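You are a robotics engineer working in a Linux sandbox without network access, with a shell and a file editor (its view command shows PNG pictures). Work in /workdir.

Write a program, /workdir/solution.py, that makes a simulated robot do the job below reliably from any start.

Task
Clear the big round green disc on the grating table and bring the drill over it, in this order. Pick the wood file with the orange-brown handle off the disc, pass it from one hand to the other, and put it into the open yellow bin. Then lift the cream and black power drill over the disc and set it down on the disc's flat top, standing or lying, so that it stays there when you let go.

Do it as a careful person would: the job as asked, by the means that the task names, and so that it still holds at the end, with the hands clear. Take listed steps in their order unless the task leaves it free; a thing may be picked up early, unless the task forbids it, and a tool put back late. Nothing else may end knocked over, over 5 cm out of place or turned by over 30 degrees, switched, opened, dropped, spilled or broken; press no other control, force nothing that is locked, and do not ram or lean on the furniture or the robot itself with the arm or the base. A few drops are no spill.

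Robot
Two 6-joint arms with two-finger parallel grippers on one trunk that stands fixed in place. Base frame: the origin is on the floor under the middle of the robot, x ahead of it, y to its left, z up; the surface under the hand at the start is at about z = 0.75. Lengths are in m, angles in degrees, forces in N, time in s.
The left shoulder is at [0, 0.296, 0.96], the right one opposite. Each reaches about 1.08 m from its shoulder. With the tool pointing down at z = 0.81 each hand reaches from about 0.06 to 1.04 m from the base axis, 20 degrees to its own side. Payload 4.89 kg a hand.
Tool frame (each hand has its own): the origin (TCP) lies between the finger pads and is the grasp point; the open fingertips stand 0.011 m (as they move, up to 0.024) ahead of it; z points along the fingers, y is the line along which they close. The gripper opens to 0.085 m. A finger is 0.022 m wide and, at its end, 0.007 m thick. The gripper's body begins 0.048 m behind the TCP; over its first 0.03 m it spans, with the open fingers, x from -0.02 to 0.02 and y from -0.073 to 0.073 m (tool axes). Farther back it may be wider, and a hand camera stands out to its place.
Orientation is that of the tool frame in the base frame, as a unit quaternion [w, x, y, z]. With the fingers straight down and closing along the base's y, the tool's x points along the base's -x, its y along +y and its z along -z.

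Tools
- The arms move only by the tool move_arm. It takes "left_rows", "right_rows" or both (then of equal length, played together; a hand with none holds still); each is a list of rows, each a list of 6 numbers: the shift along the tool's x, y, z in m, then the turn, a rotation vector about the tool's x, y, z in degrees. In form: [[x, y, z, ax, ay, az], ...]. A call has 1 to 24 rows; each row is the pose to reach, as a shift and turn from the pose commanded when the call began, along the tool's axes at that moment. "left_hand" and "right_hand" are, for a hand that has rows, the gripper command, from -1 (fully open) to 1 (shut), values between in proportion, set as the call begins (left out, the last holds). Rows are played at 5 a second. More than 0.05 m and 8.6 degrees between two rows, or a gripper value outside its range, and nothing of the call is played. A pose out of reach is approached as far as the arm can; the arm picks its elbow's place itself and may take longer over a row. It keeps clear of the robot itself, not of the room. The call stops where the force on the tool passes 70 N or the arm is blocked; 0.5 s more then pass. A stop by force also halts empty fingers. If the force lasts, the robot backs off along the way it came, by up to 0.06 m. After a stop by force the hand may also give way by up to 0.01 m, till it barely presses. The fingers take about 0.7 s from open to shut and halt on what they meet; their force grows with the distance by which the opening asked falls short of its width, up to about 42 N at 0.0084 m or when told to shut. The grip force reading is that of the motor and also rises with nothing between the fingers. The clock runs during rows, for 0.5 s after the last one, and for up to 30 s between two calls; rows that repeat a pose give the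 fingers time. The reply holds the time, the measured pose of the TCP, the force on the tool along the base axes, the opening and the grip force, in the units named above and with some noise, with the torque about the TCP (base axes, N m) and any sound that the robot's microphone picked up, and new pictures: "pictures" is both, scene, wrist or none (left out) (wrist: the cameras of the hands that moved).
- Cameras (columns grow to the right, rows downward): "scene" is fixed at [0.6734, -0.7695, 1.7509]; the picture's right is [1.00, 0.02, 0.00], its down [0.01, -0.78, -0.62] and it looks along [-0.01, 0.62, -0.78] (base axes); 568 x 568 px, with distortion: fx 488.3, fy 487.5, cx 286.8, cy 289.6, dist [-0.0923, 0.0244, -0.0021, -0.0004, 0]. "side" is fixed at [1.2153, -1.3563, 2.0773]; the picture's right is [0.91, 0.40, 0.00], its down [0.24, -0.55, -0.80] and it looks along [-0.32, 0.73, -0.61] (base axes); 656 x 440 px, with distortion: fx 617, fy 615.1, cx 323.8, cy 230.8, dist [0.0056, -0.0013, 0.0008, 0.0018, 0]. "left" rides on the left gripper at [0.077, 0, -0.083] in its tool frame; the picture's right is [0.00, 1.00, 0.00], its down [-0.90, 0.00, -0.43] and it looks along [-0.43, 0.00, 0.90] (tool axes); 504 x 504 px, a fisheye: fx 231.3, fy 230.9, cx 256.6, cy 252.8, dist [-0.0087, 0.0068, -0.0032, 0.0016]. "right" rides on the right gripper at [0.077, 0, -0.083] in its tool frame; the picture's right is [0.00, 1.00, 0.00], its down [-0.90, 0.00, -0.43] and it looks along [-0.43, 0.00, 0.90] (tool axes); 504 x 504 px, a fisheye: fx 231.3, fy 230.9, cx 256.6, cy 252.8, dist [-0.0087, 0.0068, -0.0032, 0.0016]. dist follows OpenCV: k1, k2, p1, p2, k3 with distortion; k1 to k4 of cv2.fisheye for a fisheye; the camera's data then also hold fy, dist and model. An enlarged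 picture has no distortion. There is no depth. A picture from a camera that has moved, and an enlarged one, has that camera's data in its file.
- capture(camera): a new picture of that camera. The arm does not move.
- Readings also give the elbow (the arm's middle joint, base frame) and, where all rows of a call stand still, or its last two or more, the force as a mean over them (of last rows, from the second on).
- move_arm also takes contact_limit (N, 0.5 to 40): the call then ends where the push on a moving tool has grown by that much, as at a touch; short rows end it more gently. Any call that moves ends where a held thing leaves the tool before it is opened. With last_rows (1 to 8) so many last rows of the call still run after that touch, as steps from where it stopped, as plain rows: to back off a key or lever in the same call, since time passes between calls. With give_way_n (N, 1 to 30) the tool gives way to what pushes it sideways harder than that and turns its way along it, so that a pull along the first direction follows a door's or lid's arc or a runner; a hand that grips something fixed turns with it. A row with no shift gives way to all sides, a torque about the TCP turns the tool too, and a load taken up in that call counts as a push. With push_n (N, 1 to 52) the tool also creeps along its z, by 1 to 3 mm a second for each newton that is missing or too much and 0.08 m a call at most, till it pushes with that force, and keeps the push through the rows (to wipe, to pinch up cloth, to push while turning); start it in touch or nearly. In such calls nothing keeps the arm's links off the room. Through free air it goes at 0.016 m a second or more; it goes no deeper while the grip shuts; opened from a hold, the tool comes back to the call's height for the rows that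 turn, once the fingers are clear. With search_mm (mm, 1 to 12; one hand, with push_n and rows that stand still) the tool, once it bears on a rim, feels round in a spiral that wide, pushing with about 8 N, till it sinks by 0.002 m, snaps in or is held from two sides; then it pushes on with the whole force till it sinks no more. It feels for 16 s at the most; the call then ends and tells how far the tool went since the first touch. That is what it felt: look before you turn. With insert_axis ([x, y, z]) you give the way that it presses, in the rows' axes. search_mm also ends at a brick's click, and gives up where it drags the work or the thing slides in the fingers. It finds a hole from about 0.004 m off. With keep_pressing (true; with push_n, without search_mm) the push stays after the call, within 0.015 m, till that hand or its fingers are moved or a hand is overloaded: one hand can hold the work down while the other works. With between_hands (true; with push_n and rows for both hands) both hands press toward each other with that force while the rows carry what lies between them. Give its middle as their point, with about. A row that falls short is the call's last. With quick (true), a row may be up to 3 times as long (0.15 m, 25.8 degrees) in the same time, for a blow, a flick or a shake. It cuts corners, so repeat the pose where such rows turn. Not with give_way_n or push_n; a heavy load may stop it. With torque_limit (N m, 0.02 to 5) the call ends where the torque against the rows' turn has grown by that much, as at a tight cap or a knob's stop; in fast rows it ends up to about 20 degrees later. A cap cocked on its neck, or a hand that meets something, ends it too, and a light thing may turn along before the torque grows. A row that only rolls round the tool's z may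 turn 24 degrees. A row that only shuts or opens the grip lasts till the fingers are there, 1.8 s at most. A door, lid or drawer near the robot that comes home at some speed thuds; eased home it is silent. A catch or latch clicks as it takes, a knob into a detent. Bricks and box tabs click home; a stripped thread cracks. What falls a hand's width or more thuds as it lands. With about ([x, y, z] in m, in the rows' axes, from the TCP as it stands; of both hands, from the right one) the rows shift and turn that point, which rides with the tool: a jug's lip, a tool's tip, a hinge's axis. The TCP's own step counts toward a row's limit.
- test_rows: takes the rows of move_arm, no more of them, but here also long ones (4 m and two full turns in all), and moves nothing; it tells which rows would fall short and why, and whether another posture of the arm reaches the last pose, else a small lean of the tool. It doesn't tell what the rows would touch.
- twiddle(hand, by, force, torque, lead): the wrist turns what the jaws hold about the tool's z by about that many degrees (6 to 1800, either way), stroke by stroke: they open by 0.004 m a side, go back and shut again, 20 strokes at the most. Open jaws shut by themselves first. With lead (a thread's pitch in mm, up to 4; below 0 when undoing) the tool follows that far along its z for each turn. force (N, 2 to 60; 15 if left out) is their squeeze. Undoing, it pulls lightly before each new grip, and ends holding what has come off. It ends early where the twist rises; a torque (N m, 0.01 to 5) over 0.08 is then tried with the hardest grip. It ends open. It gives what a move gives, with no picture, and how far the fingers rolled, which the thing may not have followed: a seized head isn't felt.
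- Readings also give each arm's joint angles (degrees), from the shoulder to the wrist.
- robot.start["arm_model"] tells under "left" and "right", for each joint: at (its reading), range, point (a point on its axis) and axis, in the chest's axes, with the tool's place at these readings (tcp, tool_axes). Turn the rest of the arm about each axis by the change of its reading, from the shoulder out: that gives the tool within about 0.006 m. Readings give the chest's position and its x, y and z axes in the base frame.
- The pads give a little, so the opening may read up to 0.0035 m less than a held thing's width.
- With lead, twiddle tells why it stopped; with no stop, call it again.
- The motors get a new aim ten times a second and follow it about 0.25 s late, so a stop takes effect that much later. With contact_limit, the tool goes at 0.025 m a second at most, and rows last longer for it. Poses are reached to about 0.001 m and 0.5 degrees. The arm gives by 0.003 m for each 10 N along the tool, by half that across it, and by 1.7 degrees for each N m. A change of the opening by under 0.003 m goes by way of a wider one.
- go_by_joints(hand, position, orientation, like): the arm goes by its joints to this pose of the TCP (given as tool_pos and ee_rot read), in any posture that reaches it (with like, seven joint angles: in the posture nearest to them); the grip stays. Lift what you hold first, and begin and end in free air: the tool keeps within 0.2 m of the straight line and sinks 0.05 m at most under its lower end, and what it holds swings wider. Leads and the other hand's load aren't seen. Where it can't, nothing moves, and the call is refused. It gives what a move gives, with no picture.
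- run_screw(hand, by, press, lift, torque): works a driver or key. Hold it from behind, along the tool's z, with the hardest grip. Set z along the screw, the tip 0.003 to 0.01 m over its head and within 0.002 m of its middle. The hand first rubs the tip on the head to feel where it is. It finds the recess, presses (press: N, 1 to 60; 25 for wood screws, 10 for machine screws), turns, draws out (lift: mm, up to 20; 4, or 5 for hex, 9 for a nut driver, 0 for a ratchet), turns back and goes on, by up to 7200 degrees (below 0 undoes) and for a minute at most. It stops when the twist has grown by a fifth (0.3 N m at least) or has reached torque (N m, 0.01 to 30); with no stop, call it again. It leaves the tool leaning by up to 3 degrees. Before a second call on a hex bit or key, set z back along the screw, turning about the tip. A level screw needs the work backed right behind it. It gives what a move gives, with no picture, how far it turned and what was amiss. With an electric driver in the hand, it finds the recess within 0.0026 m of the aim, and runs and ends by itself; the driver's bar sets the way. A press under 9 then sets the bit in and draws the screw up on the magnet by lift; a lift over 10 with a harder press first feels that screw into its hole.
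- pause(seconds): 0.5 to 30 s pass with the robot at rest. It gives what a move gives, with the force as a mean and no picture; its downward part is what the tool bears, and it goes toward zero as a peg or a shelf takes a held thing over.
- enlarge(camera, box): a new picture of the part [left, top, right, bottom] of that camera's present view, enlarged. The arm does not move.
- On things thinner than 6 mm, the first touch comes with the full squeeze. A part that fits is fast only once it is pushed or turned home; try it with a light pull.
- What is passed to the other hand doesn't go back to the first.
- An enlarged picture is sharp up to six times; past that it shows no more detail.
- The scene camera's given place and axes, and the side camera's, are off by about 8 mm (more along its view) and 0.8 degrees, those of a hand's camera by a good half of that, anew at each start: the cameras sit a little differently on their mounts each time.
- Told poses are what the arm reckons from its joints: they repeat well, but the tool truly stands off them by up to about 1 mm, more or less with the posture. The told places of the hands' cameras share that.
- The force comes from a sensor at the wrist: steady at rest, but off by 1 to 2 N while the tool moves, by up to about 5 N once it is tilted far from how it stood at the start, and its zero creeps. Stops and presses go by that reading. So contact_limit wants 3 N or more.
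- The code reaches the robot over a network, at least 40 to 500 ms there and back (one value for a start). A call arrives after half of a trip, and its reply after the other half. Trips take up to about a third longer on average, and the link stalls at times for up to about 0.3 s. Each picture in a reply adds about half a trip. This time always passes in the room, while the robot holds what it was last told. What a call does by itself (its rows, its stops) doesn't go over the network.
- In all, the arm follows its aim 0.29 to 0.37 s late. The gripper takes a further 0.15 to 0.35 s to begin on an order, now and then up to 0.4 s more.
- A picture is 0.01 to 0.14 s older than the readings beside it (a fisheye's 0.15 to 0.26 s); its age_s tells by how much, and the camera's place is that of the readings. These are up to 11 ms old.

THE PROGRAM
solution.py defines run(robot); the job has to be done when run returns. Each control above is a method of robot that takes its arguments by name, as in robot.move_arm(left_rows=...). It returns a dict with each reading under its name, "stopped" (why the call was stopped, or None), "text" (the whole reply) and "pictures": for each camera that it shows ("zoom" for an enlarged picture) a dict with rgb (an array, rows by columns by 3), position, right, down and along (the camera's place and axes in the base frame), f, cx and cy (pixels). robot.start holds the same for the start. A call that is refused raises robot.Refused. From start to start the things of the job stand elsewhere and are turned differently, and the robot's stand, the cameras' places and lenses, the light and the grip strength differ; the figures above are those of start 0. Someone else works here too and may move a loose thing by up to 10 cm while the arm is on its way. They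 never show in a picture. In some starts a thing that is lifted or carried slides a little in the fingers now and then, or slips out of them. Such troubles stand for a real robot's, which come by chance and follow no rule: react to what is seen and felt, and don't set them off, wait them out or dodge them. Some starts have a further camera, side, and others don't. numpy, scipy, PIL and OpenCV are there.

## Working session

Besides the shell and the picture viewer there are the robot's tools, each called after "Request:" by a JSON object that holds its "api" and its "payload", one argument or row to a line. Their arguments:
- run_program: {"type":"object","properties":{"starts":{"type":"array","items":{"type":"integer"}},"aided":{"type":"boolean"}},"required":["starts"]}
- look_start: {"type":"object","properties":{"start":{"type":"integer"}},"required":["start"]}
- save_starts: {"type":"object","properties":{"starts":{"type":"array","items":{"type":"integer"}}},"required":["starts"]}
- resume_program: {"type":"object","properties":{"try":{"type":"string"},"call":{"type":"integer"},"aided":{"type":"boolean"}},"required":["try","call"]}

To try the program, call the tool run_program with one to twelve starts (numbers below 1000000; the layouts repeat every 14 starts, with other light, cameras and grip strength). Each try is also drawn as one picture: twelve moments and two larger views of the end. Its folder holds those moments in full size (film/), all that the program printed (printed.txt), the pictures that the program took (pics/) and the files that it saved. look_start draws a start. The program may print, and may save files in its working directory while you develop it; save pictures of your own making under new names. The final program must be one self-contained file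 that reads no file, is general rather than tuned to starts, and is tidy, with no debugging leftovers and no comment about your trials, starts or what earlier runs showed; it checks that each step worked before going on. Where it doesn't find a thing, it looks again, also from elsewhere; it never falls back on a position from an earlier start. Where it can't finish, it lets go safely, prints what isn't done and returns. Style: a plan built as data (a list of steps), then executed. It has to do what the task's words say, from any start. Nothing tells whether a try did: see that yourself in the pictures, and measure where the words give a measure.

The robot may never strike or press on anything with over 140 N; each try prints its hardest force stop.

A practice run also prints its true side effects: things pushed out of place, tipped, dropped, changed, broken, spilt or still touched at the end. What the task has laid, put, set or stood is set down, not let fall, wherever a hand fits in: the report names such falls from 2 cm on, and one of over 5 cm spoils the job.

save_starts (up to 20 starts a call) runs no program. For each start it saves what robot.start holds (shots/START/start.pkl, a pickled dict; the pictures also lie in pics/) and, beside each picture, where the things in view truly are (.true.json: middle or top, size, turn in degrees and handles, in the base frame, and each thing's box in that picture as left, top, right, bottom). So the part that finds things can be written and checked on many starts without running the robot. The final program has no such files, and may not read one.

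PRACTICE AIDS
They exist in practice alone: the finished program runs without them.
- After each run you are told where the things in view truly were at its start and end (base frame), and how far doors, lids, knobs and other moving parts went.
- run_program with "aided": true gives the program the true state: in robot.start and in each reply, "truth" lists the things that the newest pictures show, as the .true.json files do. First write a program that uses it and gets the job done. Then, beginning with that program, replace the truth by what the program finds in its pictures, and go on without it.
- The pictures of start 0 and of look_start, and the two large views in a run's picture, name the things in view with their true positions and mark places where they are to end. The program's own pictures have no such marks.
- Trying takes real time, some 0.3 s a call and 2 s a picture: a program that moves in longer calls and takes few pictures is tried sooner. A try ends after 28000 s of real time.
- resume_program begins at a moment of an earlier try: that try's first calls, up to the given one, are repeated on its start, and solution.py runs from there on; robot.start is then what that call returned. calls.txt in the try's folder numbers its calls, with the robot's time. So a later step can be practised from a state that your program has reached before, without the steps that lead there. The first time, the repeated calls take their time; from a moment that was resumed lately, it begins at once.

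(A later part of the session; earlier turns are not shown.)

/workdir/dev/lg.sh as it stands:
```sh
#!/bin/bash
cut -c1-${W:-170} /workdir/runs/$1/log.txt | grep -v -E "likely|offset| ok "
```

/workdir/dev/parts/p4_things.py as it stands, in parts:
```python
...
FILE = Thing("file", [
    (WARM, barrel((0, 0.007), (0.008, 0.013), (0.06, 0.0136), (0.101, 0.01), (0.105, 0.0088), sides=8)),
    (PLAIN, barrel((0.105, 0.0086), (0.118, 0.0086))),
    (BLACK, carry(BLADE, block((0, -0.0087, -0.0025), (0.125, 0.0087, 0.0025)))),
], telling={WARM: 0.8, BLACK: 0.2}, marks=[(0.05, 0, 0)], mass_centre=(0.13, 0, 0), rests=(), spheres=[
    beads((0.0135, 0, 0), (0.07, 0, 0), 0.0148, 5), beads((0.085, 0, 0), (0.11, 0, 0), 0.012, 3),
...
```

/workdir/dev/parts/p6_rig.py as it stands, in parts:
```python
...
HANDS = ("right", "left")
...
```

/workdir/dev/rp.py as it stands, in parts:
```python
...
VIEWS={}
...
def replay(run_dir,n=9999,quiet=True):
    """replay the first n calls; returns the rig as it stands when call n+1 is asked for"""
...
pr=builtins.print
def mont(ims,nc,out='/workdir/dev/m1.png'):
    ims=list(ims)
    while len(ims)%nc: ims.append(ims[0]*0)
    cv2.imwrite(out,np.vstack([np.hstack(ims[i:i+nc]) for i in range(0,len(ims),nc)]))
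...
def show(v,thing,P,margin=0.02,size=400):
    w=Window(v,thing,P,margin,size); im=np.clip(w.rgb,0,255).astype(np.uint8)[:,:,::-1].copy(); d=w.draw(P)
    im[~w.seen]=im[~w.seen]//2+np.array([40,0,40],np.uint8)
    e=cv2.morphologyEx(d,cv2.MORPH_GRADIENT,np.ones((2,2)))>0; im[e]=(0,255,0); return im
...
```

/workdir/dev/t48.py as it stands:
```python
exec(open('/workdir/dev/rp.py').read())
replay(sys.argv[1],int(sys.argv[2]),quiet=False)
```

Request:
{"api": "run_program", "payload": {
  "starts": [85,87,88,90,92,96],
  "aided": true
}}

```text
start 85: the program ran to its end; ended at 650 s after 292 calls; force stops 0; side effects: wood file on the floor; picture: runs/020_start85/film.png
truly, at the start (base frame, m): wood file middle [0.716, -0.386, 1.012], turned 123.0 degrees; parts bin middle [0.644, 0.217, 0.812], turned -179.0 degrees; power drill middle [0.938, 0.058, 0.888], turned 180.0 degrees; green disc top top [0.764, -0.406, 0.997], turned 0.0 degrees
truly, at the end (base frame, m): wood file middle [0.179, -0.257, 0.015], turned -173.0 degrees; parts bin middle [0.644, 0.217, 0.812], turned -179.0 degrees; power drill middle [0.938, 0.058, 0.888], turned -180.0 degrees; green disc top top [0.764, -0.406, 0.997], turned 0.0 degrees
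truly, parts that move: drill chuck turns from 0 (shut) to 360 (open) degrees: 0 at the start, 0 to 0 on the way, 0 at the end; drill torque collar turns from 0 (shut) to 240 (open) degrees: 240 at the start, 240 to 240 on the way, 240 at the end; drill speed switch slides from 0 (shut) to 12 (open) mm: 0 at the start, 0 to 0 on the way, 0 at the end; drill trigger slides from 0 (shut) to 9 (open) mm: -0 at the start, -0 to -0 on the way, -0 at the end; drill direction switch slides from -5 (shut) to 5 (open) mm: 5 at the start, 5 to 5 on the way, 5 at the end; battery release button turns from 0 (shut) to 12 (open) degrees: -0 at the start, -0 to -0 on the way, -0 at the end
[65] Setback in 'put the file into the bin': the file slipped out of the left hand
[104] Setback in 'find the bin, the file and the drill': the file is not to be seen
[138] Setback in 'find the bin, the file and the drill': the file is not to be seen
[164] Setback in 'find the bin, the file and the drill': the file is not to be seen
[188] Setback in 'find the bin, the file and the drill': the file is not to be seen
[221] Setback in 'find the bin, the file and the drill': the file is not to be seen
[241] Setback in 'find the bin, the file and the drill': the file is not to be seen
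[263] Setback in 'find the bin, the file and the drill': the file is not to be seen
[289] Setback in 'find the bin, the file and the drill': the file is not to be seen
[291] Not done: find the bin, the file and the drill; make room over the bin; pick up the file; pass the file; put the file into the bin; set the drill on the disc; take the hands away

start 87: the program ran to its end; ended at 224 s after 94 calls; force stops 0; side effects: none; picture: runs/020_start87/film.png
truly, at the start (base frame, m): wood file middle [0.625, -0.285, 1.012], turned 75.0 degrees; parts bin middle [0.845, 0.272, 0.812], turned 111.0 degrees; power drill middle [0.888, 0.058, 0.888], turned 180.0 degrees; green disc top top [0.714, -0.406, 0.997], turned 0.0 degrees
truly, at the end (base frame, m): wood file middle [0.877, 0.265, 0.793], turned 35.0 degrees; parts bin middle [0.845, 0.272, 0.812], turned 109.0 degrees; power drill middle [0.73, -0.418, 1.136], turned 135.0 degrees; green disc top top [0.714, -0.406, 0.997], turned 0.0 degrees; drill chuck middle [0.642, -0.329, 1.195], turned to 0.0 degrees (shut 0.0, open 360.0); drill torque collar middle [0.669, -0.356, 1.195], turned to 240.0 degrees (shut 0.0, open 240.0); drill speed switch middle [0.718, -0.406, 1.229], slid to 0.0 (shut 0.0, open 0.012); drill direction switch middle [0.719, -0.414, 1.163], slid to 0.005 (shut -0.005, open 0.005); drill trigger middle [0.708, -0.396, 1.145], slid to -0.0 (shut 0.0, open 0.009); battery release button middle [0.675, -0.363, 1.034], turned to -0.0 degrees (shut 0.0, open 12.0); drill battery middle [0.717, -0.405, 1.023], turned 135.0 degrees
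truly, parts that move: drill chuck turns from 0 (shut) to 360 (open) degrees: 0 at the start, 0 to 0 on the way, 0 at the end; drill torque collar turns from 0 (shut) to 240 (open) degrees: 240 at the start, 240 to 240 on the way, 240 at the end; drill speed switch slides from 0 (shut) to 12 (open) mm: 0 at the start, 0 to 0 on the way, 0 at the end; drill trigger slides from 0 (shut) to 9 (open) mm: -0 at the start, -0 to -0 on the way, -0 at the end; drill direction switch slides from -5 (shut) to 5 (open) mm: 5 at the start, 5 to 5 on the way, 5 at the end; battery release button turns from 0 (shut) to 12 (open) degrees: -0 at the start, -0 to -0 on the way, -0 at the end
[66] Setback in 'put the file into the bin': the file slipped out of the left hand
[93] Done: the file is in the bin and the drill is on the disc.

start 88: the program ran to its end; ended at 220 s after 93 calls; force stops 0; side effects: none; picture: runs/020_start88/film.png
truly, at the start (base frame, m): wood file middle [0.638, -0.351, 1.012], turned 172.0 degrees; parts bin middle [0.564, 0.249, 0.812], turned -175.0 degrees; power drill middle [0.888, 0.058, 0.888], turned 180.0 degrees; green disc top top [0.714, -0.406, 0.997], turned 0.0 degrees
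truly, at the end (base frame, m): wood file middle [0.607, -0.07, 0.765], turned -179.0 degrees; parts bin middle [0.564, 0.249, 0.812], turned -175.0 degrees; power drill middle [0.858, 0.081, 0.888], turned 165.0 degrees; green disc top top [0.714, -0.406, 0.997], turned 0.0 degrees
truly, parts that move: drill chuck turns from 0 (shut) to 360 (open) degrees: 0 at the start, 0 to 0 on the way, -0 at the end; drill torque collar turns from 0 (shut) to 240 (open) degrees: 240 at the start, 240 to 240 on the way, 240 at the end; drill speed switch slides from 0 (shut) to 12 (open) mm: 0 at the start, 0 to 0 on the way, 0 at the end; drill trigger slides from 0 (shut) to 9 (open) mm: -0 at the start, -0 to -0 on the way, -0 at the end; drill direction switch slides from -5 (shut) to 5 (open) mm: 5 at the start, 5 to 5 on the way, 5 at the end; battery release button turns from 0 (shut) to 12 (open) degrees: -0 at the start, -0 to -0 on the way, -0 at the end
[65] Setback in 'put the file into the bin': the file slipped out of the left hand
[89] Setback in 'pick up the file': there is no way to grip the file
[89] Setback in 'pick up the file': there is no way to grip the file
[89] Setback in 'pick up the file': there is no way to grip the file
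[89] Setback in 'pick up the file': there is no way to grip the file
[89] Setback in 'pick up the file': there is no way to grip the file
[89] Setback in 'pick up the file': there is no way to grip the file
[89] Setback in 'pick up the file': there is no way to grip the file
[89] Setback in 'pick up the file': there is no way to grip the file
[92] Not done: pick up the file; pass the file; put the file into the bin; set the drill on the disc; take the hands away

start 90: the program ran to its end; ended at 343 s after 140 calls; force stops 0; side effects: wood file was dropped, not set down; wood file was let fall 23 cm into its place; picture: runs/020_start90/film.png
truly, at the start (base frame, m): wood file middle [0.814, -0.579, 1.012], turned -97.0 degrees; parts bin middle [0.744, 0.23, 0.812], turned 159.0 degrees; power drill middle [0.938, 0.008, 0.888], turned 180.0 degrees; green disc top top [0.764, -0.456, 0.997], turned 0.0 degrees
truly, at the end (base frame, m): wood file middle [0.834, 0.313, 0.821], turned 62.0 degrees; parts bin middle [0.752, 0.23, 0.812], turned 157.0 degrees; power drill middle [0.766, -0.472, 1.136], turned 135.0 degrees; green disc top top [0.764, -0.456, 0.997], turned 0.0 degrees; drill chuck middle [0.678, -0.383, 1.195], turned to 0.2 degrees (shut 0.0, open 360.0); drill torque collar middle [0.705, -0.41, 1.195], turned to 240.0 degrees (shut 0.0, open 240.0); drill speed switch middle [0.755, -0.46, 1.229], slid to 0.0 (shut 0.0, open 0.012); drill trigger middle [0.744, -0.449, 1.145], slid to -0.0 (shut 0.0, open 0.009); drill direction switch middle [0.755, -0.468, 1.163], slid to 0.005 (shut -0.005, open 0.005); battery release button middle [0.711, -0.416, 1.034], turned to -0.0 degrees (shut 0.0, open 12.0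); drill battery middle [0.753, -0.459, 1.023], turned 135.0 degrees
truly, parts that move: drill chuck turns from 0 (shut) to 360 (open) degrees: 0 at the start, 0 to 0.2 on the way, 0.2 at the end; drill torque collar turns from 0 (shut) to 240 (open) degrees: 240 at the start, 240 to 240 on the way, 240 at the end; drill speed switch slides from 0 (shut) to 12 (open) mm: 0 at the start, 0 to 0 on the way, 0 at the end; drill trigger slides from 0 (shut) to 9 (open) mm: -0 at the start, -0 to -0 on the way, -0 at the end; drill direction switch slides from -5 (shut) to 5 (open) mm: 5 at the start, 5 to 5 on the way, 5 at the end; battery release button turns from 0 (shut) to 12 (open) degrees: -0 at the start, -0 to -0 on the way, -0 at the end
[63] Setback in 'put the file into the bin': the file slipped out of the left hand
[79] Setback in 'pick up the file': the left hand missed the file
[95] Setback in 'pick up the file': the left hand missed the file
[100] Setback in 'take the file up again if it sticks out': there is no way to grip the file
[100] Setback in 'take the file up again if it sticks out': there is no way to grip the file
[107] Setback in 'set the drill on the disc': the right hand missed the drill
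[139] Done: the file is in the bin and the drill is on the disc.

start 92: the program ran to its end; ended at 307 s after 123 calls; force stops 0; side effects: wood file was dropped, not set down; wood file was let fall 23 cm into its place; picture: runs/020_start92/film.png
truly, at the start (base frame, m): wood file middle [0.836, -0.489, 1.012], turned -159.0 degrees; parts bin middle [0.805, 0.214, 0.812], turned 120.0 degrees; power drill middle [0.938, 0.008, 0.888], turned 180.0 degrees; green disc top top [0.764, -0.456, 0.997], turned 0.0 degrees
truly, at the end (base frame, m): wood file middle [0.795, 0.219, 0.769], turned 64.0 degrees; parts bin middle [0.797, 0.218, 0.812], turned 124.0 degrees; power drill middle [0.769, -0.473, 1.136], turned 135.0 degrees; green disc top top [0.764, -0.456, 0.997], turned 0.0 degrees; drill chuck middle [0.68, -0.385, 1.195], turned to 0.0 degrees (shut 0.0, open 360.0); drill torque collar middle [0.707, -0.412, 1.195], turned to 240.0 degrees (shut 0.0, open 240.0); drill speed switch middle [0.757, -0.462, 1.229], slid to 0.0 (shut 0.0, open 0.012); drill trigger middle [0.746, -0.451, 1.145], slid to -0.0 (shut 0.0, open 0.009); battery release button middle [0.713, -0.418, 1.034], turned to -0.0 degrees (shut 0.0, open 12.0); drill battery middle [0.756, -0.461, 1.023], turned 135.0 degrees
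truly, parts that move: drill chuck turns from 0 (shut) to 360 (open) degrees: 0 at the start, 0 to 0 on the way, 0 at the end; drill torque collar turns from 0 (shut) to 240 (open) degrees: 240 at the start, 240 to 240 on the way, 240 at the end; drill speed switch slides from 0 (shut) to 12 (open) mm: 0 at the start, 0 to 0 on the way, 0 at the end; drill trigger slides from 0 (shut) to 9 (open) mm: -0 at the start, -0 to -0 on the way, -0 at the end; battery release button turns from 0 (shut) to 12 (open) degrees: -0 at the start, -0 to -0 on the way, -0 at the end; drill direction switch slides from -5 (shut) to 5 (open) mm: 5 at the start, 5 to 5 on the way, 5 at the end
[60] Setback in 'put the file into the bin': the file slipped out of the left hand
[122] Done: the file is in the bin and the drill is on the disc.

start 96: the program ran to its end; ended at 244 s after 95 calls; force stops 0; side effects: wood file was dropped, not set down; wood file was let fall 32 cm into its place; picture: runs/020_start96/film.png
truly, at the start (base frame, m): wood file middle [0.657, -0.297, 1.012], turned 97.0 degrees; parts bin middle [0.652, 0.221, 0.812], turned -43.0 degrees; power drill middle [0.888, 0.058, 0.888], turned 180.0 degrees; green disc top top [0.714, -0.406, 0.997], turned 0.0 degrees
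truly, at the end (base frame, m): wood file middle [0.814, -0.013, 0.76], turned 11.0 degrees; parts bin middle [0.652, 0.221, 0.812], turned -43.0 degrees; power drill middle [0.661, -0.418, 1.136], turned 120.0 degrees; green disc top top [0.714, -0.406, 0.997], turned 0.0 degrees; drill speed switch middle [0.653, -0.404, 1.229], slid to 0.0 (shut 0.0, open 0.012); drill torque collar middle [0.617, -0.343, 1.195], turned to 240.0 degrees (shut 0.0, open 240.0); drill direction switch middle [0.652, -0.411, 1.163], slid to 0.005 (shut -0.005, open 0.005); drill chuck middle [0.598, -0.31, 1.195], turned to -0.0 degrees (shut 0.0, open 360.0); drill trigger middle [0.645, -0.39, 1.145], slid to -0.0 (shut 0.0, open 0.009); battery release button middle [0.622, -0.351, 1.034], turned to -0.0 degrees (shut 0.0, open 12.0); drill battery middle [0.652, -0.402, 1.023], turned 120.0 degrees
truly, parts that move: drill chuck turns from 0 (shut) to 360 (open) degrees: 0 at the start, 0 to 0 on the way, -0 at the end; drill torque collar turns from 0 (shut) to 240 (open) degrees: 240 at the start, 240 to 240 on the way, 240 at the end; drill speed switch slides from 0 (shut) to 12 (open) mm: 0 at the start, 0 to 0 on the way, 0 at the end; drill trigger slides from 0 (shut) to 9 (open) mm: -0 at the start, -0 to -0 on the way, -0 at the end; drill direction switch slides from -5 (shut) to 5 (open) mm: 5 at the start, 5 to 5 on the way, 5 at the end; battery release button turns from 0 (shut) to 12 (open) degrees: -0 at the start, -0 to -0 on the way, -0 at the end
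[65] Setback in 'put the file into the bin': the file slipped out of the left hand
[79] Setback in 'pick up the file': there is no way to set the drill down
[79] Setback in 'make room over the bin': there is no way to set the drill down
[79] Setback in 'make room over the bin': there is no way to set the drill down
[79] Setback in 'make room over the bin': there is no way to set the drill down
[79] Setback in 'make room over the bin': there is no way to set the drill down
[79] Setback in 'make room over the bin': there is no way to set the drill down
[79] Setback in 'make room over the bin': there is no way to set the drill down
[79] Setback in 'make room over the bin': there is no way to set the drill down
[79] Setback in 'make room over the bin': there is no way to set the drill down
[94] Not done: make room over the bin; pick up the file; pass the file; put the file into the bin; set the drill on the disc; take the hands away
```

```bash
cd /workdir; W=170 dev/lg.sh 020_start90 | sed -n '/DROP/,/Done/p' | head -52; echo; W=170 dev/lg.sh 020_start96 | sed -n '/DROP/,$p' | head -12;  W=170 dev/lg.sh 020_start85 | grep -A2 DROP; W=170 dev/lg.sh 020_start88 | grep -A5 DROP
```

```text
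[61 135]   DROP file [0.7295, 0.1717, 1.0703] [-84.3, -7.6, -84.7]
[62 135]   >> ['heard: thud'] [([1.3, -0.5, 0.2], 0.0853)]
[63 141] ## Setback in 'put the file into the bin': the file slipped out of the left hand
[63 141] STEP find the bin, the file and the drill
[68 152]  two sides ['0.80', '0.78', '0.78', '0.77', '0.53', '0.53', '0.53', '0.53', '0.45'] 0.99 [0.7726, 0.2339, 0.7725] [0.0, -36.2, 61.8]
[68 152]  found file [0.819, 0.321, 0.845] truth [0.821, 0.325, 0.834] 64.0 52 [0.745, 0.922]
[68 152] STEP pick up the file
[70 159]  recheck file agr 0.71 shown 1.00 moved 16.3 [0.7855, 0.2329, 0.7628] [-4.3, -40.5, 68.7]
[73 166]  recheck file agr 0.75 shown 1.00 moved 3.7 [0.7862, 0.2344, 0.7596] [-4.1, -41.6, 68.5]
[74 166]   >> ['stopped in row 4 (left hand): the force on the tool changed by as much as was asked; the c'] [([-0.3, -0.7, 0.9], 0.0359)]
[76 170]  recheck file agr 0.76 shown 1.00 moved 3.1 [0.7869, 0.2351, 0.7584] [-4.0, -41.3, 68.3]
[79 178] ## Setback in 'pick up the file': the left hand missed the file
[79 178] STEP find the bin, the file and the drill
[84 193]  two sides ['0.79', '0.78', '0.65', '0.60', '0.60', '0.60', '0.60', '0.51', '0.50'] 1.00 [0.7775, 0.2338, 0.7673] [-0.9, -36.6, 61.7]
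[84 193]  found file [0.824, 0.32, 0.84] truth [0.824, 0.325, 0.833] 63.0 53 [0.745, 0.92]
[84 193] STEP pick up the file
[86 200]  recheck file agr 0.77 shown 1.00 moved 7.7 [0.784, 0.2341, 0.7632] [-2.4, -38.5, 64.1]
[89 206]  recheck file agr 0.78 shown 1.00 moved 4.0 [0.7865, 0.2349, 0.7601] [-3.2, -39.6, 65.5]
[90 206]   >> ['stopped in row 4 (left hand): the force on the tool changed by as much as was asked; the c'] [([0.0, -0.4, -0.2], 0.0363)]
[92 210]  recheck file agr 0.60 shown 1.00 moved 8.5 [0.7866, 0.2308, 0.7639] [-4.0, -36.5, 66.9]
[95 218] ## Setback in 'pick up the file': the left hand missed the file
[95 218] STEP find the bin, the file and the drill
[100 234]  two sides ['0.84', '0.83', '0.69', '0.64', '0.64', '0.61', '0.61', '0.53', '0.53', '0.47'] 1.00 [0.7832, 0.2156, 0.7669] [14.7, -29.8, 62.7]
[100 234]  found file [0.832, 0.31, 0.828] truth [0.834, 0.313, 0.821] 62.0 28 [0.75, 0.891]
[100 234] STEP take the file up again if it sticks out
[100 234] ## Setback in 'take the file up again if it sticks out': there is no way to grip the file
[100 234] STEP take the file up again if it sticks out
[100 234] ## Setback in 'take the file up again if it sticks out': there is no way to grip the file
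[100 234] STEP set the drill on the disc
[102 244]  recheck drill agr 0.85 shown 1.00 moved 10.6 [0.941, 0.0094, 0.75] [0.0, 0.0, -174.5]
[104 247]  recheck drill agr 0.82 shown 1.00 moved 2.8 [0.9434, 0.0105, 0.75] [0.0, 0.0, -174.2]
[106 250]  recheck drill agr 0.63 shown 0.85 moved 29.6 [0.9656, 0.0023, 0.75] [0.0, 0.0, 179.6]
[107 253] ## Setback in 'set the drill on the disc': the right hand missed the drill
[107 253] STEP find the bin, the file and the drill
[113 269]  two sides ['0.81', '0.79', '0.75', '0.71', '0.55', '0.49'] 1.00 [0.9382, 0.0076, 0.75] [0.0, 0.0, -178.2]
[113 269]  found drill [0.938, 0.008, 0.888] truth [0.938, 0.008, 0.888] 180.0 180 [0.797, 0.98]
[113 269] STEP set the drill on the disc
[117 284]  recheck drill agr 0.91 shown 1.00 moved 11.8 [0.9375, 0.0094, 0.75] [0.0, 0.0, 179.2]
[119 289]  recheck drill agr 0.90 shown 0.98 moved 2.8 [0.9383, 0.0095, 0.75] [0.0, 0.0, 179.9]
[121 291]  recheck drill agr 0.89 shown 0.90 moved 1.4 [0.9396, 0.0092, 0.75] [0.0, 0.0, 180.0]
[126 306]   >> ['stopped in row 5 (right hand): the force on the tool changed by as much as was asked; the '] [([-1.2, -0.7, -13.8], 0.0584)]
[129 314]  hold right drill agr 0.79 [-0.0621, -0.0, 0.2045] [180.0, 28.1, 180.0] w 0.0584
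[135 327]  recheck drill agr 0.89 shown 1.00 moved 5.8 [0.7669, -0.4705, 0.997] [-0.0, -0.0, 134.5]
[135 327] STEP take the hands away
[139 342] ## Done: the file is in the bin and the drill is on the disc.

[63 146]   DROP file [0.5282, -0.0637, 1.0947] [153.6, 2.3, 29.4]
[64 146]   >> ['heard: thud'] [([-0.3, -0.1, -1.2], 0.0852)]
[65 154] ## Setback in 'put the file into the bin': the file slipped out of the left hand
[65 154] STEP find the bin, the file and the drill
[70 165]  two sides ['0.83', '0.83', '0.81', '0.85', '0.81', '0.81', '0.64', '0.70', '0.00'] 0.86 [0.6971, -0.0428, 0.764] [0.0, 0.4, 14.4]
[70 165]  found file [0.816, -0.012, 0.763] truth [0.814, -0.013, 0.76] 11.0 139 [0.728, 0.791]
[70 165] STEP pick up the file
[73 179]  recheck drill agr 0.85 shown 0.98 moved 7.0 [0.8877, 0.0584, 0.75] [0.0, 0.0, -179.1]
[75 184]  recheck drill agr 0.86 shown 0.93 moved 0.8 [0.887, 0.0581, 0.75] [0.0, 0.0, -179.2]
[77 187]  recheck drill agr 0.84 shown 0.83 moved 14.3 [0.8884, 0.0574, 0.75] [0.0, 0.0, -175.7]
[79 194] ## Setback in 'pick up the file': there is no way to set the drill down
[79 194] STEP make room over the bin
[63 131]   DROP file [0.541, 0.171, 1.0616] [95.5, -8.7, -35.4]
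[64 131]   >> ['heard: thud, thud, thud, thud'] [([-0.1, -0.3, -0.3], 0.0851)]
[65 139] ## Setback in 'put the file into the bin': the file slipped out of the left hand
[63 129]   DROP file [0.6776, 0.2081, 1.0744] [-179.3, -1.1, -133.2]
[65 137] ## Setback in 'put the file into the bin': the file slipped out of the left hand
[65 137] STEP find the bin, the file and the drill
[70 149]  two sides ['0.86', '0.86', '0.85', '0.85', '0.84', '0.88', '0.87', '0.86', '0.85', '0.72'] 1.00 [0.6259, -0.0645, 0.764] [0.0, 0.4, 2.0]
[70 149]  found file [0.748, -0.06, 0.763] truth [0.607, -0.07, 0.765] -179.0 64 [0.744, 0.785]
[70 149] STEP pick up the file
```

```bash
cd /workdir; cat > dev/t49.py <<'E'
exec(open('/workdir/dev/rp.py').read())
ims=[]
rig=replay('020_start90',100)
ks=[k for k in sorted(VIEWS) if k>63 and VIEWS[k].camera in HANDS]; pr(ks)
for k in [ks[i] for i in (0,1,3,4,-2,-1)]:
    v=VIEWS[k]; ims.append(show(v,FILE,v.lying[FILE] if k not in (ks[0],ks[1]) else VIEWS[ks[2]].lying[FILE],0.07,330)); cv2.putText(ims[-1],str(k),(5,20),0,0.7,(255,255,255),2)
rig=replay('020_start88',72)
for v in rig.sightings[FILE]: ims.append(show(v,FILE,rig.lying[FILE],0.1,330))
mont(ims,4)
E
python3 dev/t49.py
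```

```text
[66, 68, 70, 73, 76, 82, 84, 86, 89, 92, 98, 100]Traceback (most recent call last):
  File "/workdir/dev/t49.py", line 6, in <module>
    v=VIEWS[k]; ims.append(show(v,FILE,v.lying[FILE] if k not in (ks[0],ks[1]) else VIEWS[ks[2]].lying[FILE],0.07,330)); cv2.putText(ims[-1],str(k),(5,20),0,0.7,(255,255,255),2)
                           ~~~~^^^^^^^^^^^^^^^^^^^^^^^^^^^^^^^^^^^^^^^^^^^^^^^^^^^^^^^^^^^^^^^^^^^^^^^^^^^^^^^^^^^^^^^
  File "<string>", line 30, in show
  File "/workdir/dev/parts/p5_find.py", line 84, in __init__
    self.seen = inside & ~hidden.repeat(4, 0).repeat(4, 1)
                ~~~~~~~^~~~~~~~~~~~~~~~~~~~~~~~~~~~~~~~~~~
ValueError: operands could not be broadcast together with shapes (330,330) (332,332) 
```

View /workdir/dev/m1.png

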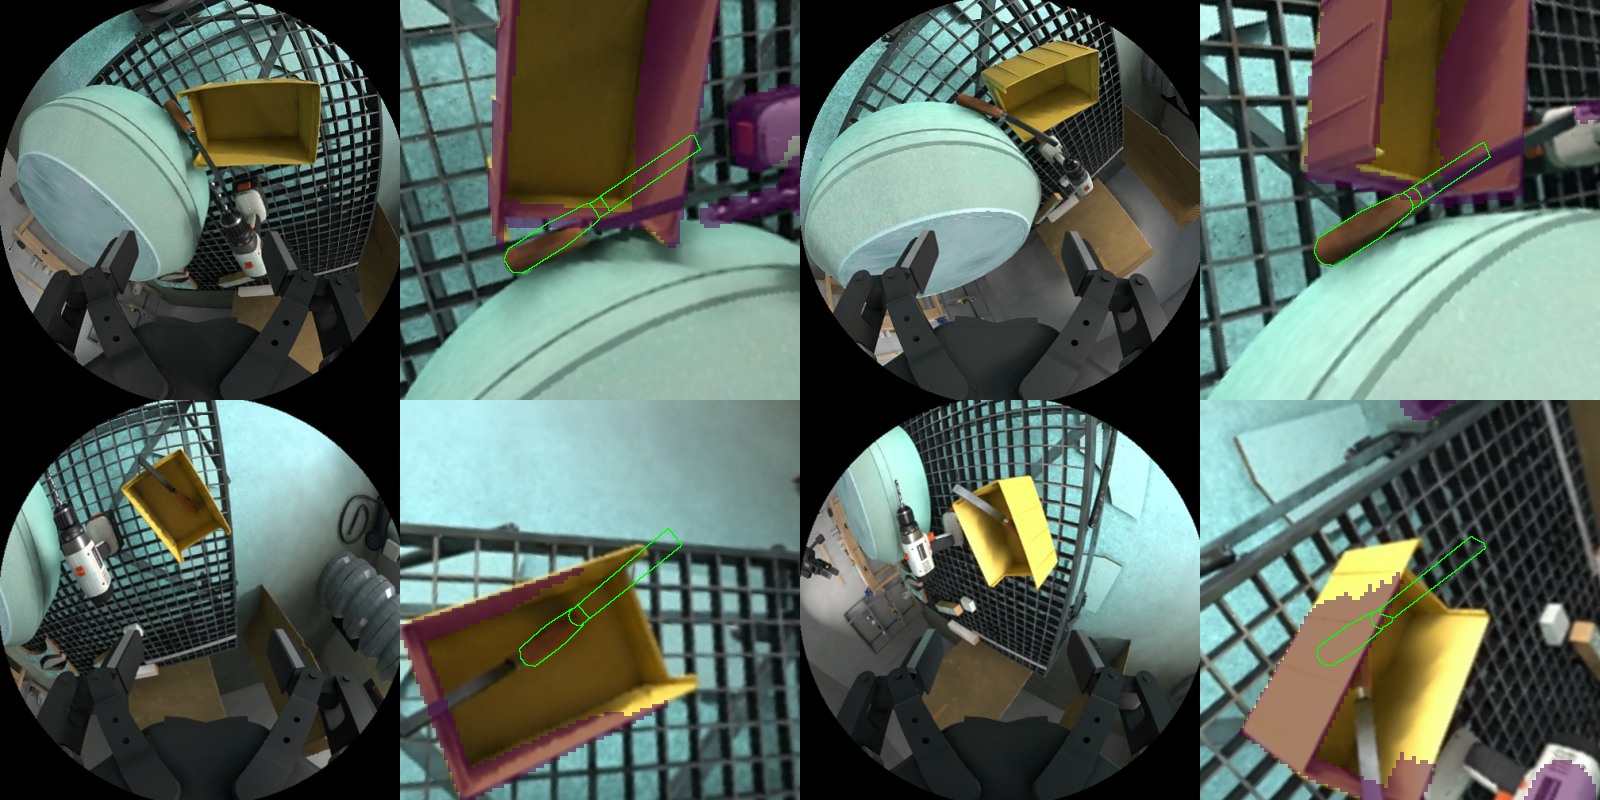

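```bash
cd /workdir; cat dev/mk.sh; wc -l dev/parts/*; ls runs | tail -20
```

```text
#!/bin/bash
# mk.sh [final | extra-file...]
cd /workdir
if [ "$1" = final ]; then cat dev/parts/p*.py > solution.py; else cat dev/parts/p*.py dev/trailer.py "$@" > solution.py; fi
python3 -m pyflakes solution.py 2>/dev/null; python3 -c "compile(open('solution.py').read(),'s','exec')"
   17 dev/parts/p0_head.py
  138 dev/parts/p1_geometry.py
   99 dev/parts/p2_arm.py
  125 dev/parts/p3_view.py
  130 dev/parts/p4_things.py
  189 dev/parts/p5_find.py
  293 dev/parts/p6_rig.py
  216 dev/parts/p7_look.py
  470 dev/parts/p8_job.py
 1677 total
017_start60
017_start61
017_start64
017_start65
017_start66
018_start70
018_start72
018_start73
018_start75
018_start77
018_start80
018_start82
018_start83
019_start75
020_start85
020_start87
020_start88
020_start90
020_start92
020_start96
```

```bash
cd /workdir; cat dev/parts/p0* dev/parts/p1* dev/parts/p2*
```

```text
"""Pass the wood file from hand to hand into the yellow bin, then set the drill on the disc.

Things are found by drawing their shapes into the hand cameras' pictures and moving the drawings
until they agree. Every move is checked beforehand for reach and clearance. PLAN, at the end,
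lists the steps; the first one that isn't done is always the next to be carried out.
"""
import copy
import math
from collections import Counter, namedtuple
from itertools import chain, islice, product

import cv2
import numpy as np
from scipy.optimize import minimize
from scipy.spatial.distance import cdist
from scipy.spatial.transform import Rotation, Slerp

# ---------------------------------------------------------------- geometry

X, Y, UP = np.eye(3)
inverse = np.linalg.inv


def unit(v):
    v = np.asarray(v, float)
    return v / (np.linalg.norm(v, axis=-1, keepdims=True) + 1e-12)


def ramp(values, low, high):
    return np.clip((values - low) / (high - low), 0, 1)


def frame(origin, x=X, z=UP):
    """A 4x4 pose with its z axis along z and its x axis as near to x as can be."""
    z = unit(z)
    x = unit(np.asarray(x, float) - z * np.dot(x, z))
    pose = np.eye(4)
    pose[:3] = np.column_stack([x, np.cross(z, x), z, origin])
    return pose


def shift(*vector):
    pose = np.eye(4)
    pose[:3, 3] = vector
    return pose


def turn(axis, degrees):
    pose = np.eye(4)
    pose[:3, :3] = cv2.Rodrigues(unit(axis) * math.radians(degrees))[0]
    return pose


def about(point, rotation):
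    return shift(*point) @ rotation @ shift(*-np.asarray(point))


def tilt_between(a, b):
    """Axis and angle (degrees) of the shortest turn from one direction to another."""
    normal = np.cross(a, b)
    return normal, math.degrees(math.atan2(np.linalg.norm(normal), np.dot(a, b)))


def raised(pose, height):
    return shift(0, 0, height) @ pose


def backed(pose, distance):
    """The tool pose drawn back along its own fingers."""
    return pose @ shift(0, 0, -distance)


def carry(pose, points):
    return np.asarray(points, float) @ pose[:3, :3].T + pose[:3, 3]


def gap(a, b):
    """Distance (m) and angle (degrees) between two poses."""
    cosine = (np.trace(a[:3, :3].T @ b[:3, :3]) - 1) / 2
    return np.linalg.norm(a[:3, 3] - b[:3, 3]), math.degrees(math.acos(np.clip(cosine, -1, 1)))


def sweep(a, b, long_way=False):
    """Closely spaced poses from a to b: a straight line, a tilt, and a roll about z."""
    axis, tilt = tilt_between(a[:3, 2], b[:3, 2])
    rest = inverse(turn(axis, tilt) @ a) @ b
    roll = math.degrees(math.atan2(rest[1, 0], rest[0, 0]))
    if long_way:
        roll -= math.copysign(360, roll)
    count = 2 + int(max(gap(a, b)[0] / 0.02, math.hypot(roll, tilt) / 6))
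    t = np.linspace(0, 1, count)[:, None]
    poses = np.tile(np.eye(4), (count, 1, 1))
    poses[:, :3, :3] = (Rotation.from_rotvec(t * unit(axis) * tilt, degrees=True).as_matrix() @ a[:3, :3]
                        @ Rotation.from_rotvec(t * UP * roll, degrees=True).as_matrix())
    poses[:, :3, 3] = (1 - t) * a[:3, 3] + t * b[:3, 3]
    return poses


def thread(keys):
    """One path through all of these poses."""
    return np.concatenate([[keys[0]], *(sweep(a, b)[1:] for a, b in zip(keys, keys[1:]))])


def beads(a, b, radius, count):
    """Spheres (x, y, z, r) strung from a to b."""
    return np.linspace([*a, radius], [*b, radius], count)


def placed(pose, spheres):
    """Spheres taken along by one pose or by each of many."""
    centres = spheres[:, :3] @ np.swapaxes(pose[..., :3, :3], -1, -2) + pose[..., None, :3, 3]
    return np.concatenate([centres, np.broadcast_to(spheres[:, 3:], centres[..., :1].shape)], -1)


def sphere_distance(points, spheres):
    distances = cdist(points.reshape(-1, 3), spheres[:, :3]) - spheres[:, 3]
    return distances.min(1).reshape(points.shape[:-1])


def box_distance(points, boxes):
    """Distance of each point to the nearest of some boxes, given by their low and high corners."""
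    d = np.maximum(boxes[:, 0] - points[..., None, :], points[..., None, :] - boxes[:, 1])
    return (np.linalg.norm(np.maximum(d, 0), axis=-1) + np.minimum(d.max(-1), 0)).min(-1)


def box_depth(eye, rays, boxes):
    """How far each ray from the eye runs before it meets one of the boxes."""
    crossings = (boxes - eye) / (rays[..., None, None, :] + 1e-12)
    enter, leave = crossings.min(-2).max(-1), crossings.max(-2).min(-1)
    return np.where((0 < enter) & (enter < leave), enter, np.inf).min(-1)


def nearest_best(cost, count, stride, start=None, tolerance=0.02):
    """The local minimum of a cost over so many numbers."""
    start = np.zeros(count) if start is None else start
    simplex = start + np.vstack([np.zeros(count), np.eye(count) * stride])
    options = {"initial_simplex": simplex, "xatol": tolerance, "fatol": 1e9, "maxfev": 60 * count}
    return minimize(cost, start, method="Nelder-Mead", options=options).x


def relaxed(path, cost):
    """The path bent smoothly between its ends so as to lower a cost."""
    waves = np.sin(np.linspace(0, math.pi, len(path))[:, None] * np.arange(1, 7))

    def bent(sizes):
        poses = path.copy()
        poses[:, :3, 3] += waves @ sizes.reshape(-1, 3) * 0.02
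        return poses

    def total(sizes):
        return cost(bent(sizes)) + (np.diff(bent(sizes)[:, :3, 3] / 0.02, axis=0) ** 2).sum()

    return bent(minimize(total, np.zeros(3 * waves.shape[1]), method="L-BFGS-B", options={"maxiter": 25}).x)


# ---------------------------------------------------------------- the robot's shape and reach

def finger_state(opening):
    """Angle of the finger linkage and the fingertips' lead over the TCP at this opening."""
    angle = np.interp(opening, (0.0, 0.029, 0.06, 0.085), (0.8, 0.55, 0.27, 0.0))
    return angle, 0.011 + 0.0375 * math.sin(angle) + 0.043 * (math.cos(angle) - 1)


def hand_spheres(opening, pads=True):
    """The gripper with its camera, as spheres in the tool frame."""
    angle, tip = finger_state(opening)
    knuckle_y = 0.0306 + 0.0315 * math.cos(angle) + 0.0038 * math.sin(angle)
    knuckle_z = -0.0835 + 0.0315 * math.sin(angle) - 0.0038 * math.cos(angle)
    parts = [beads((0, 0, -0.10), (0, 0, -0.20), 0.040, 5)]
    for side in (-1, 1):
        parts.append(beads((0.072, side * 0.008, -0.080), (0.096, side * 0.008, -0.088), 0.012, 3))
        parts.append(beads((0.088, side * 0.008, -0.076), (0.082, side * 0.008, -0.098), 0.012, 2))
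        parts.append(beads((-0.046, side * 0.014, -0.082), (-0.046, side * 0.014, -0.104), 0.009, 2))
        for x in (-0.008, 0.008):
            y = opening / 2
            parts.append(beads((x, side * knuckle_y, knuckle_z),
                               (x, side * (y + 0.025), tip - 0.052), 0.007, 4))
            if pads:
                parts.append(beads((x, side * (y + 0.004), tip - 0.004),
                                   (x, side * (y + 0.008), tip - 0.036), 0.004, 4))
    return np.vstack(parts)


class Arm:
    """Closed-form posture of one arm (elbow up, wrist as at the start) for tool poses."""

    def __init__(self, model, chest):
        point = np.array(model["point"]) + chest
        self.axis = np.array(model["axis"])
        self.at, self.limits = np.array(model["at"]), np.array(model["range"])
        self.tool = np.array(model["tool_axes"])
        self.base, side = point[0], self.axis[1]
        ahead = np.cross(side, UP)
        tcp = np.array(model["tcp"]) + chest
        self.hand_length = (tcp - point[5]) @ self.tool[2]
        wrist = tcp - self.tool[2] * self.hand_length
        self.offset = (wrist - self.base) @ side
        link = unit(np.cross(self.tool[2], side))
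        self.link = (wrist - point[4]) @ link
        self.upper, self.fore = (math.hypot((b - a) @ ahead, (b - a)[2])
                                 for a, b in ((point[1], point[3]), (point[3], point[4])))
        self.signs = np.array([self.axis[0][2], 1, 1, self.axis[4] @ side,
                               self.axis[5] @ link, self.axis[6] @ self.tool[2]]).round()
        start = np.eye(4)
        start[:3] = np.column_stack([*self.tool, tcp])
        self.zero = self.at[[0, 1, 3, 4, 5, 6]] - self.signs * self._solve(start[None])[0][0]

    def _solve(self, poses):
        x, z = poses[:, :3, 0], poses[:, :3, 2]
        wrist = poses[:, :3, 3] - z * self.hand_length
        d = wrist - self.base
        pan = np.arctan2(d[:, 1], d[:, 0]) - np.arcsin(
            np.clip(self.offset / np.hypot(d[:, 0], d[:, 1]), -1, 1))
        ahead = np.column_stack([np.cos(pan), np.sin(pan), 0 * pan])
        side = np.cross(UP, ahead)
        link = unit(np.cross(z, side))
        bend = wrist - link * self.link
        out, up = ((bend - self.base) * ahead).sum(1), (bend - self.base)[:, 2]
        cosine = (out ** 2 + up ** 2 - self.upper ** 2 - self.fore ** 2) / (2 * self.upper * self.fore)
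        elbow = np.arccos(np.clip(cosine, -1, 1)) - 3 * np.maximum(cosine - 1, 0)
        lift = np.arctan2(out, up) - np.arctan2(self.fore * np.sin(elbow),
                                                self.upper + self.fore * np.cos(elbow))
        pitch = np.arctan2(-link[:, 2], (link * ahead).sum(1)) - lift - elbow
        swing = np.arcsin(np.clip((z * side).sum(1), -1, 1))
        roll = np.arctan2((np.cross(-link, x) * z).sum(1), -(link * x).sum(1))
        joint = self.base + self.upper * (ahead * np.sin(lift)[:, None] + UP * np.cos(lift)[:, None])
        inner = side * self.offset
        corners = [self.base + inner, joint + inner, joint, bend - inner, bend, wrist]
        return np.degrees(np.column_stack([pan, lift, elbow, pitch, swing, roll])), np.stack(corners, 1)

    def posture(self, poses):
        """Along a path: joint angles, ease and the links as spheres. The ease, in degrees, is the
        room left to the joints' limits and to postures in which the arm would swing round."""
        angles, corners = self._solve(poses)
        joints = self.zero + self.signs * angles
        joints[:, 5] = (joints[:, 5] + 180) % 360 - 180
        low, high = self.limits[[0, 1, 3, 4, 5, 6]].T
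        ahead = corners[:, -1, 0] - self.base[0]
        ease = np.minimum.reduce([np.minimum(joints - low, high - joints).min(1),
                                  65 - np.abs(angles[:, 4]), 200 * (ahead - 0.22)])
        ease[1:][np.abs(np.diff(joints[:, 5])) > 150] = -90
        links = [np.linspace(corners[:, i], corners[:, i + 1], count, axis=1)
                 for i, count in enumerate((7, 2, 8, 3, 3))]
        radii = np.repeat((0.062, 0.065, 0.05, 0.048, 0.048), (7, 2, 8, 3, 3))
        centres = np.concatenate(links, 1)
        return joints, ease, np.dstack([centres, np.broadcast_to(radii, centres.shape[:2])])

    def ease(self, poses):
        return self.posture(np.array(poses))[1].min()

    def links(self, pose):
        return self.posture(pose[None])[2][0]
```

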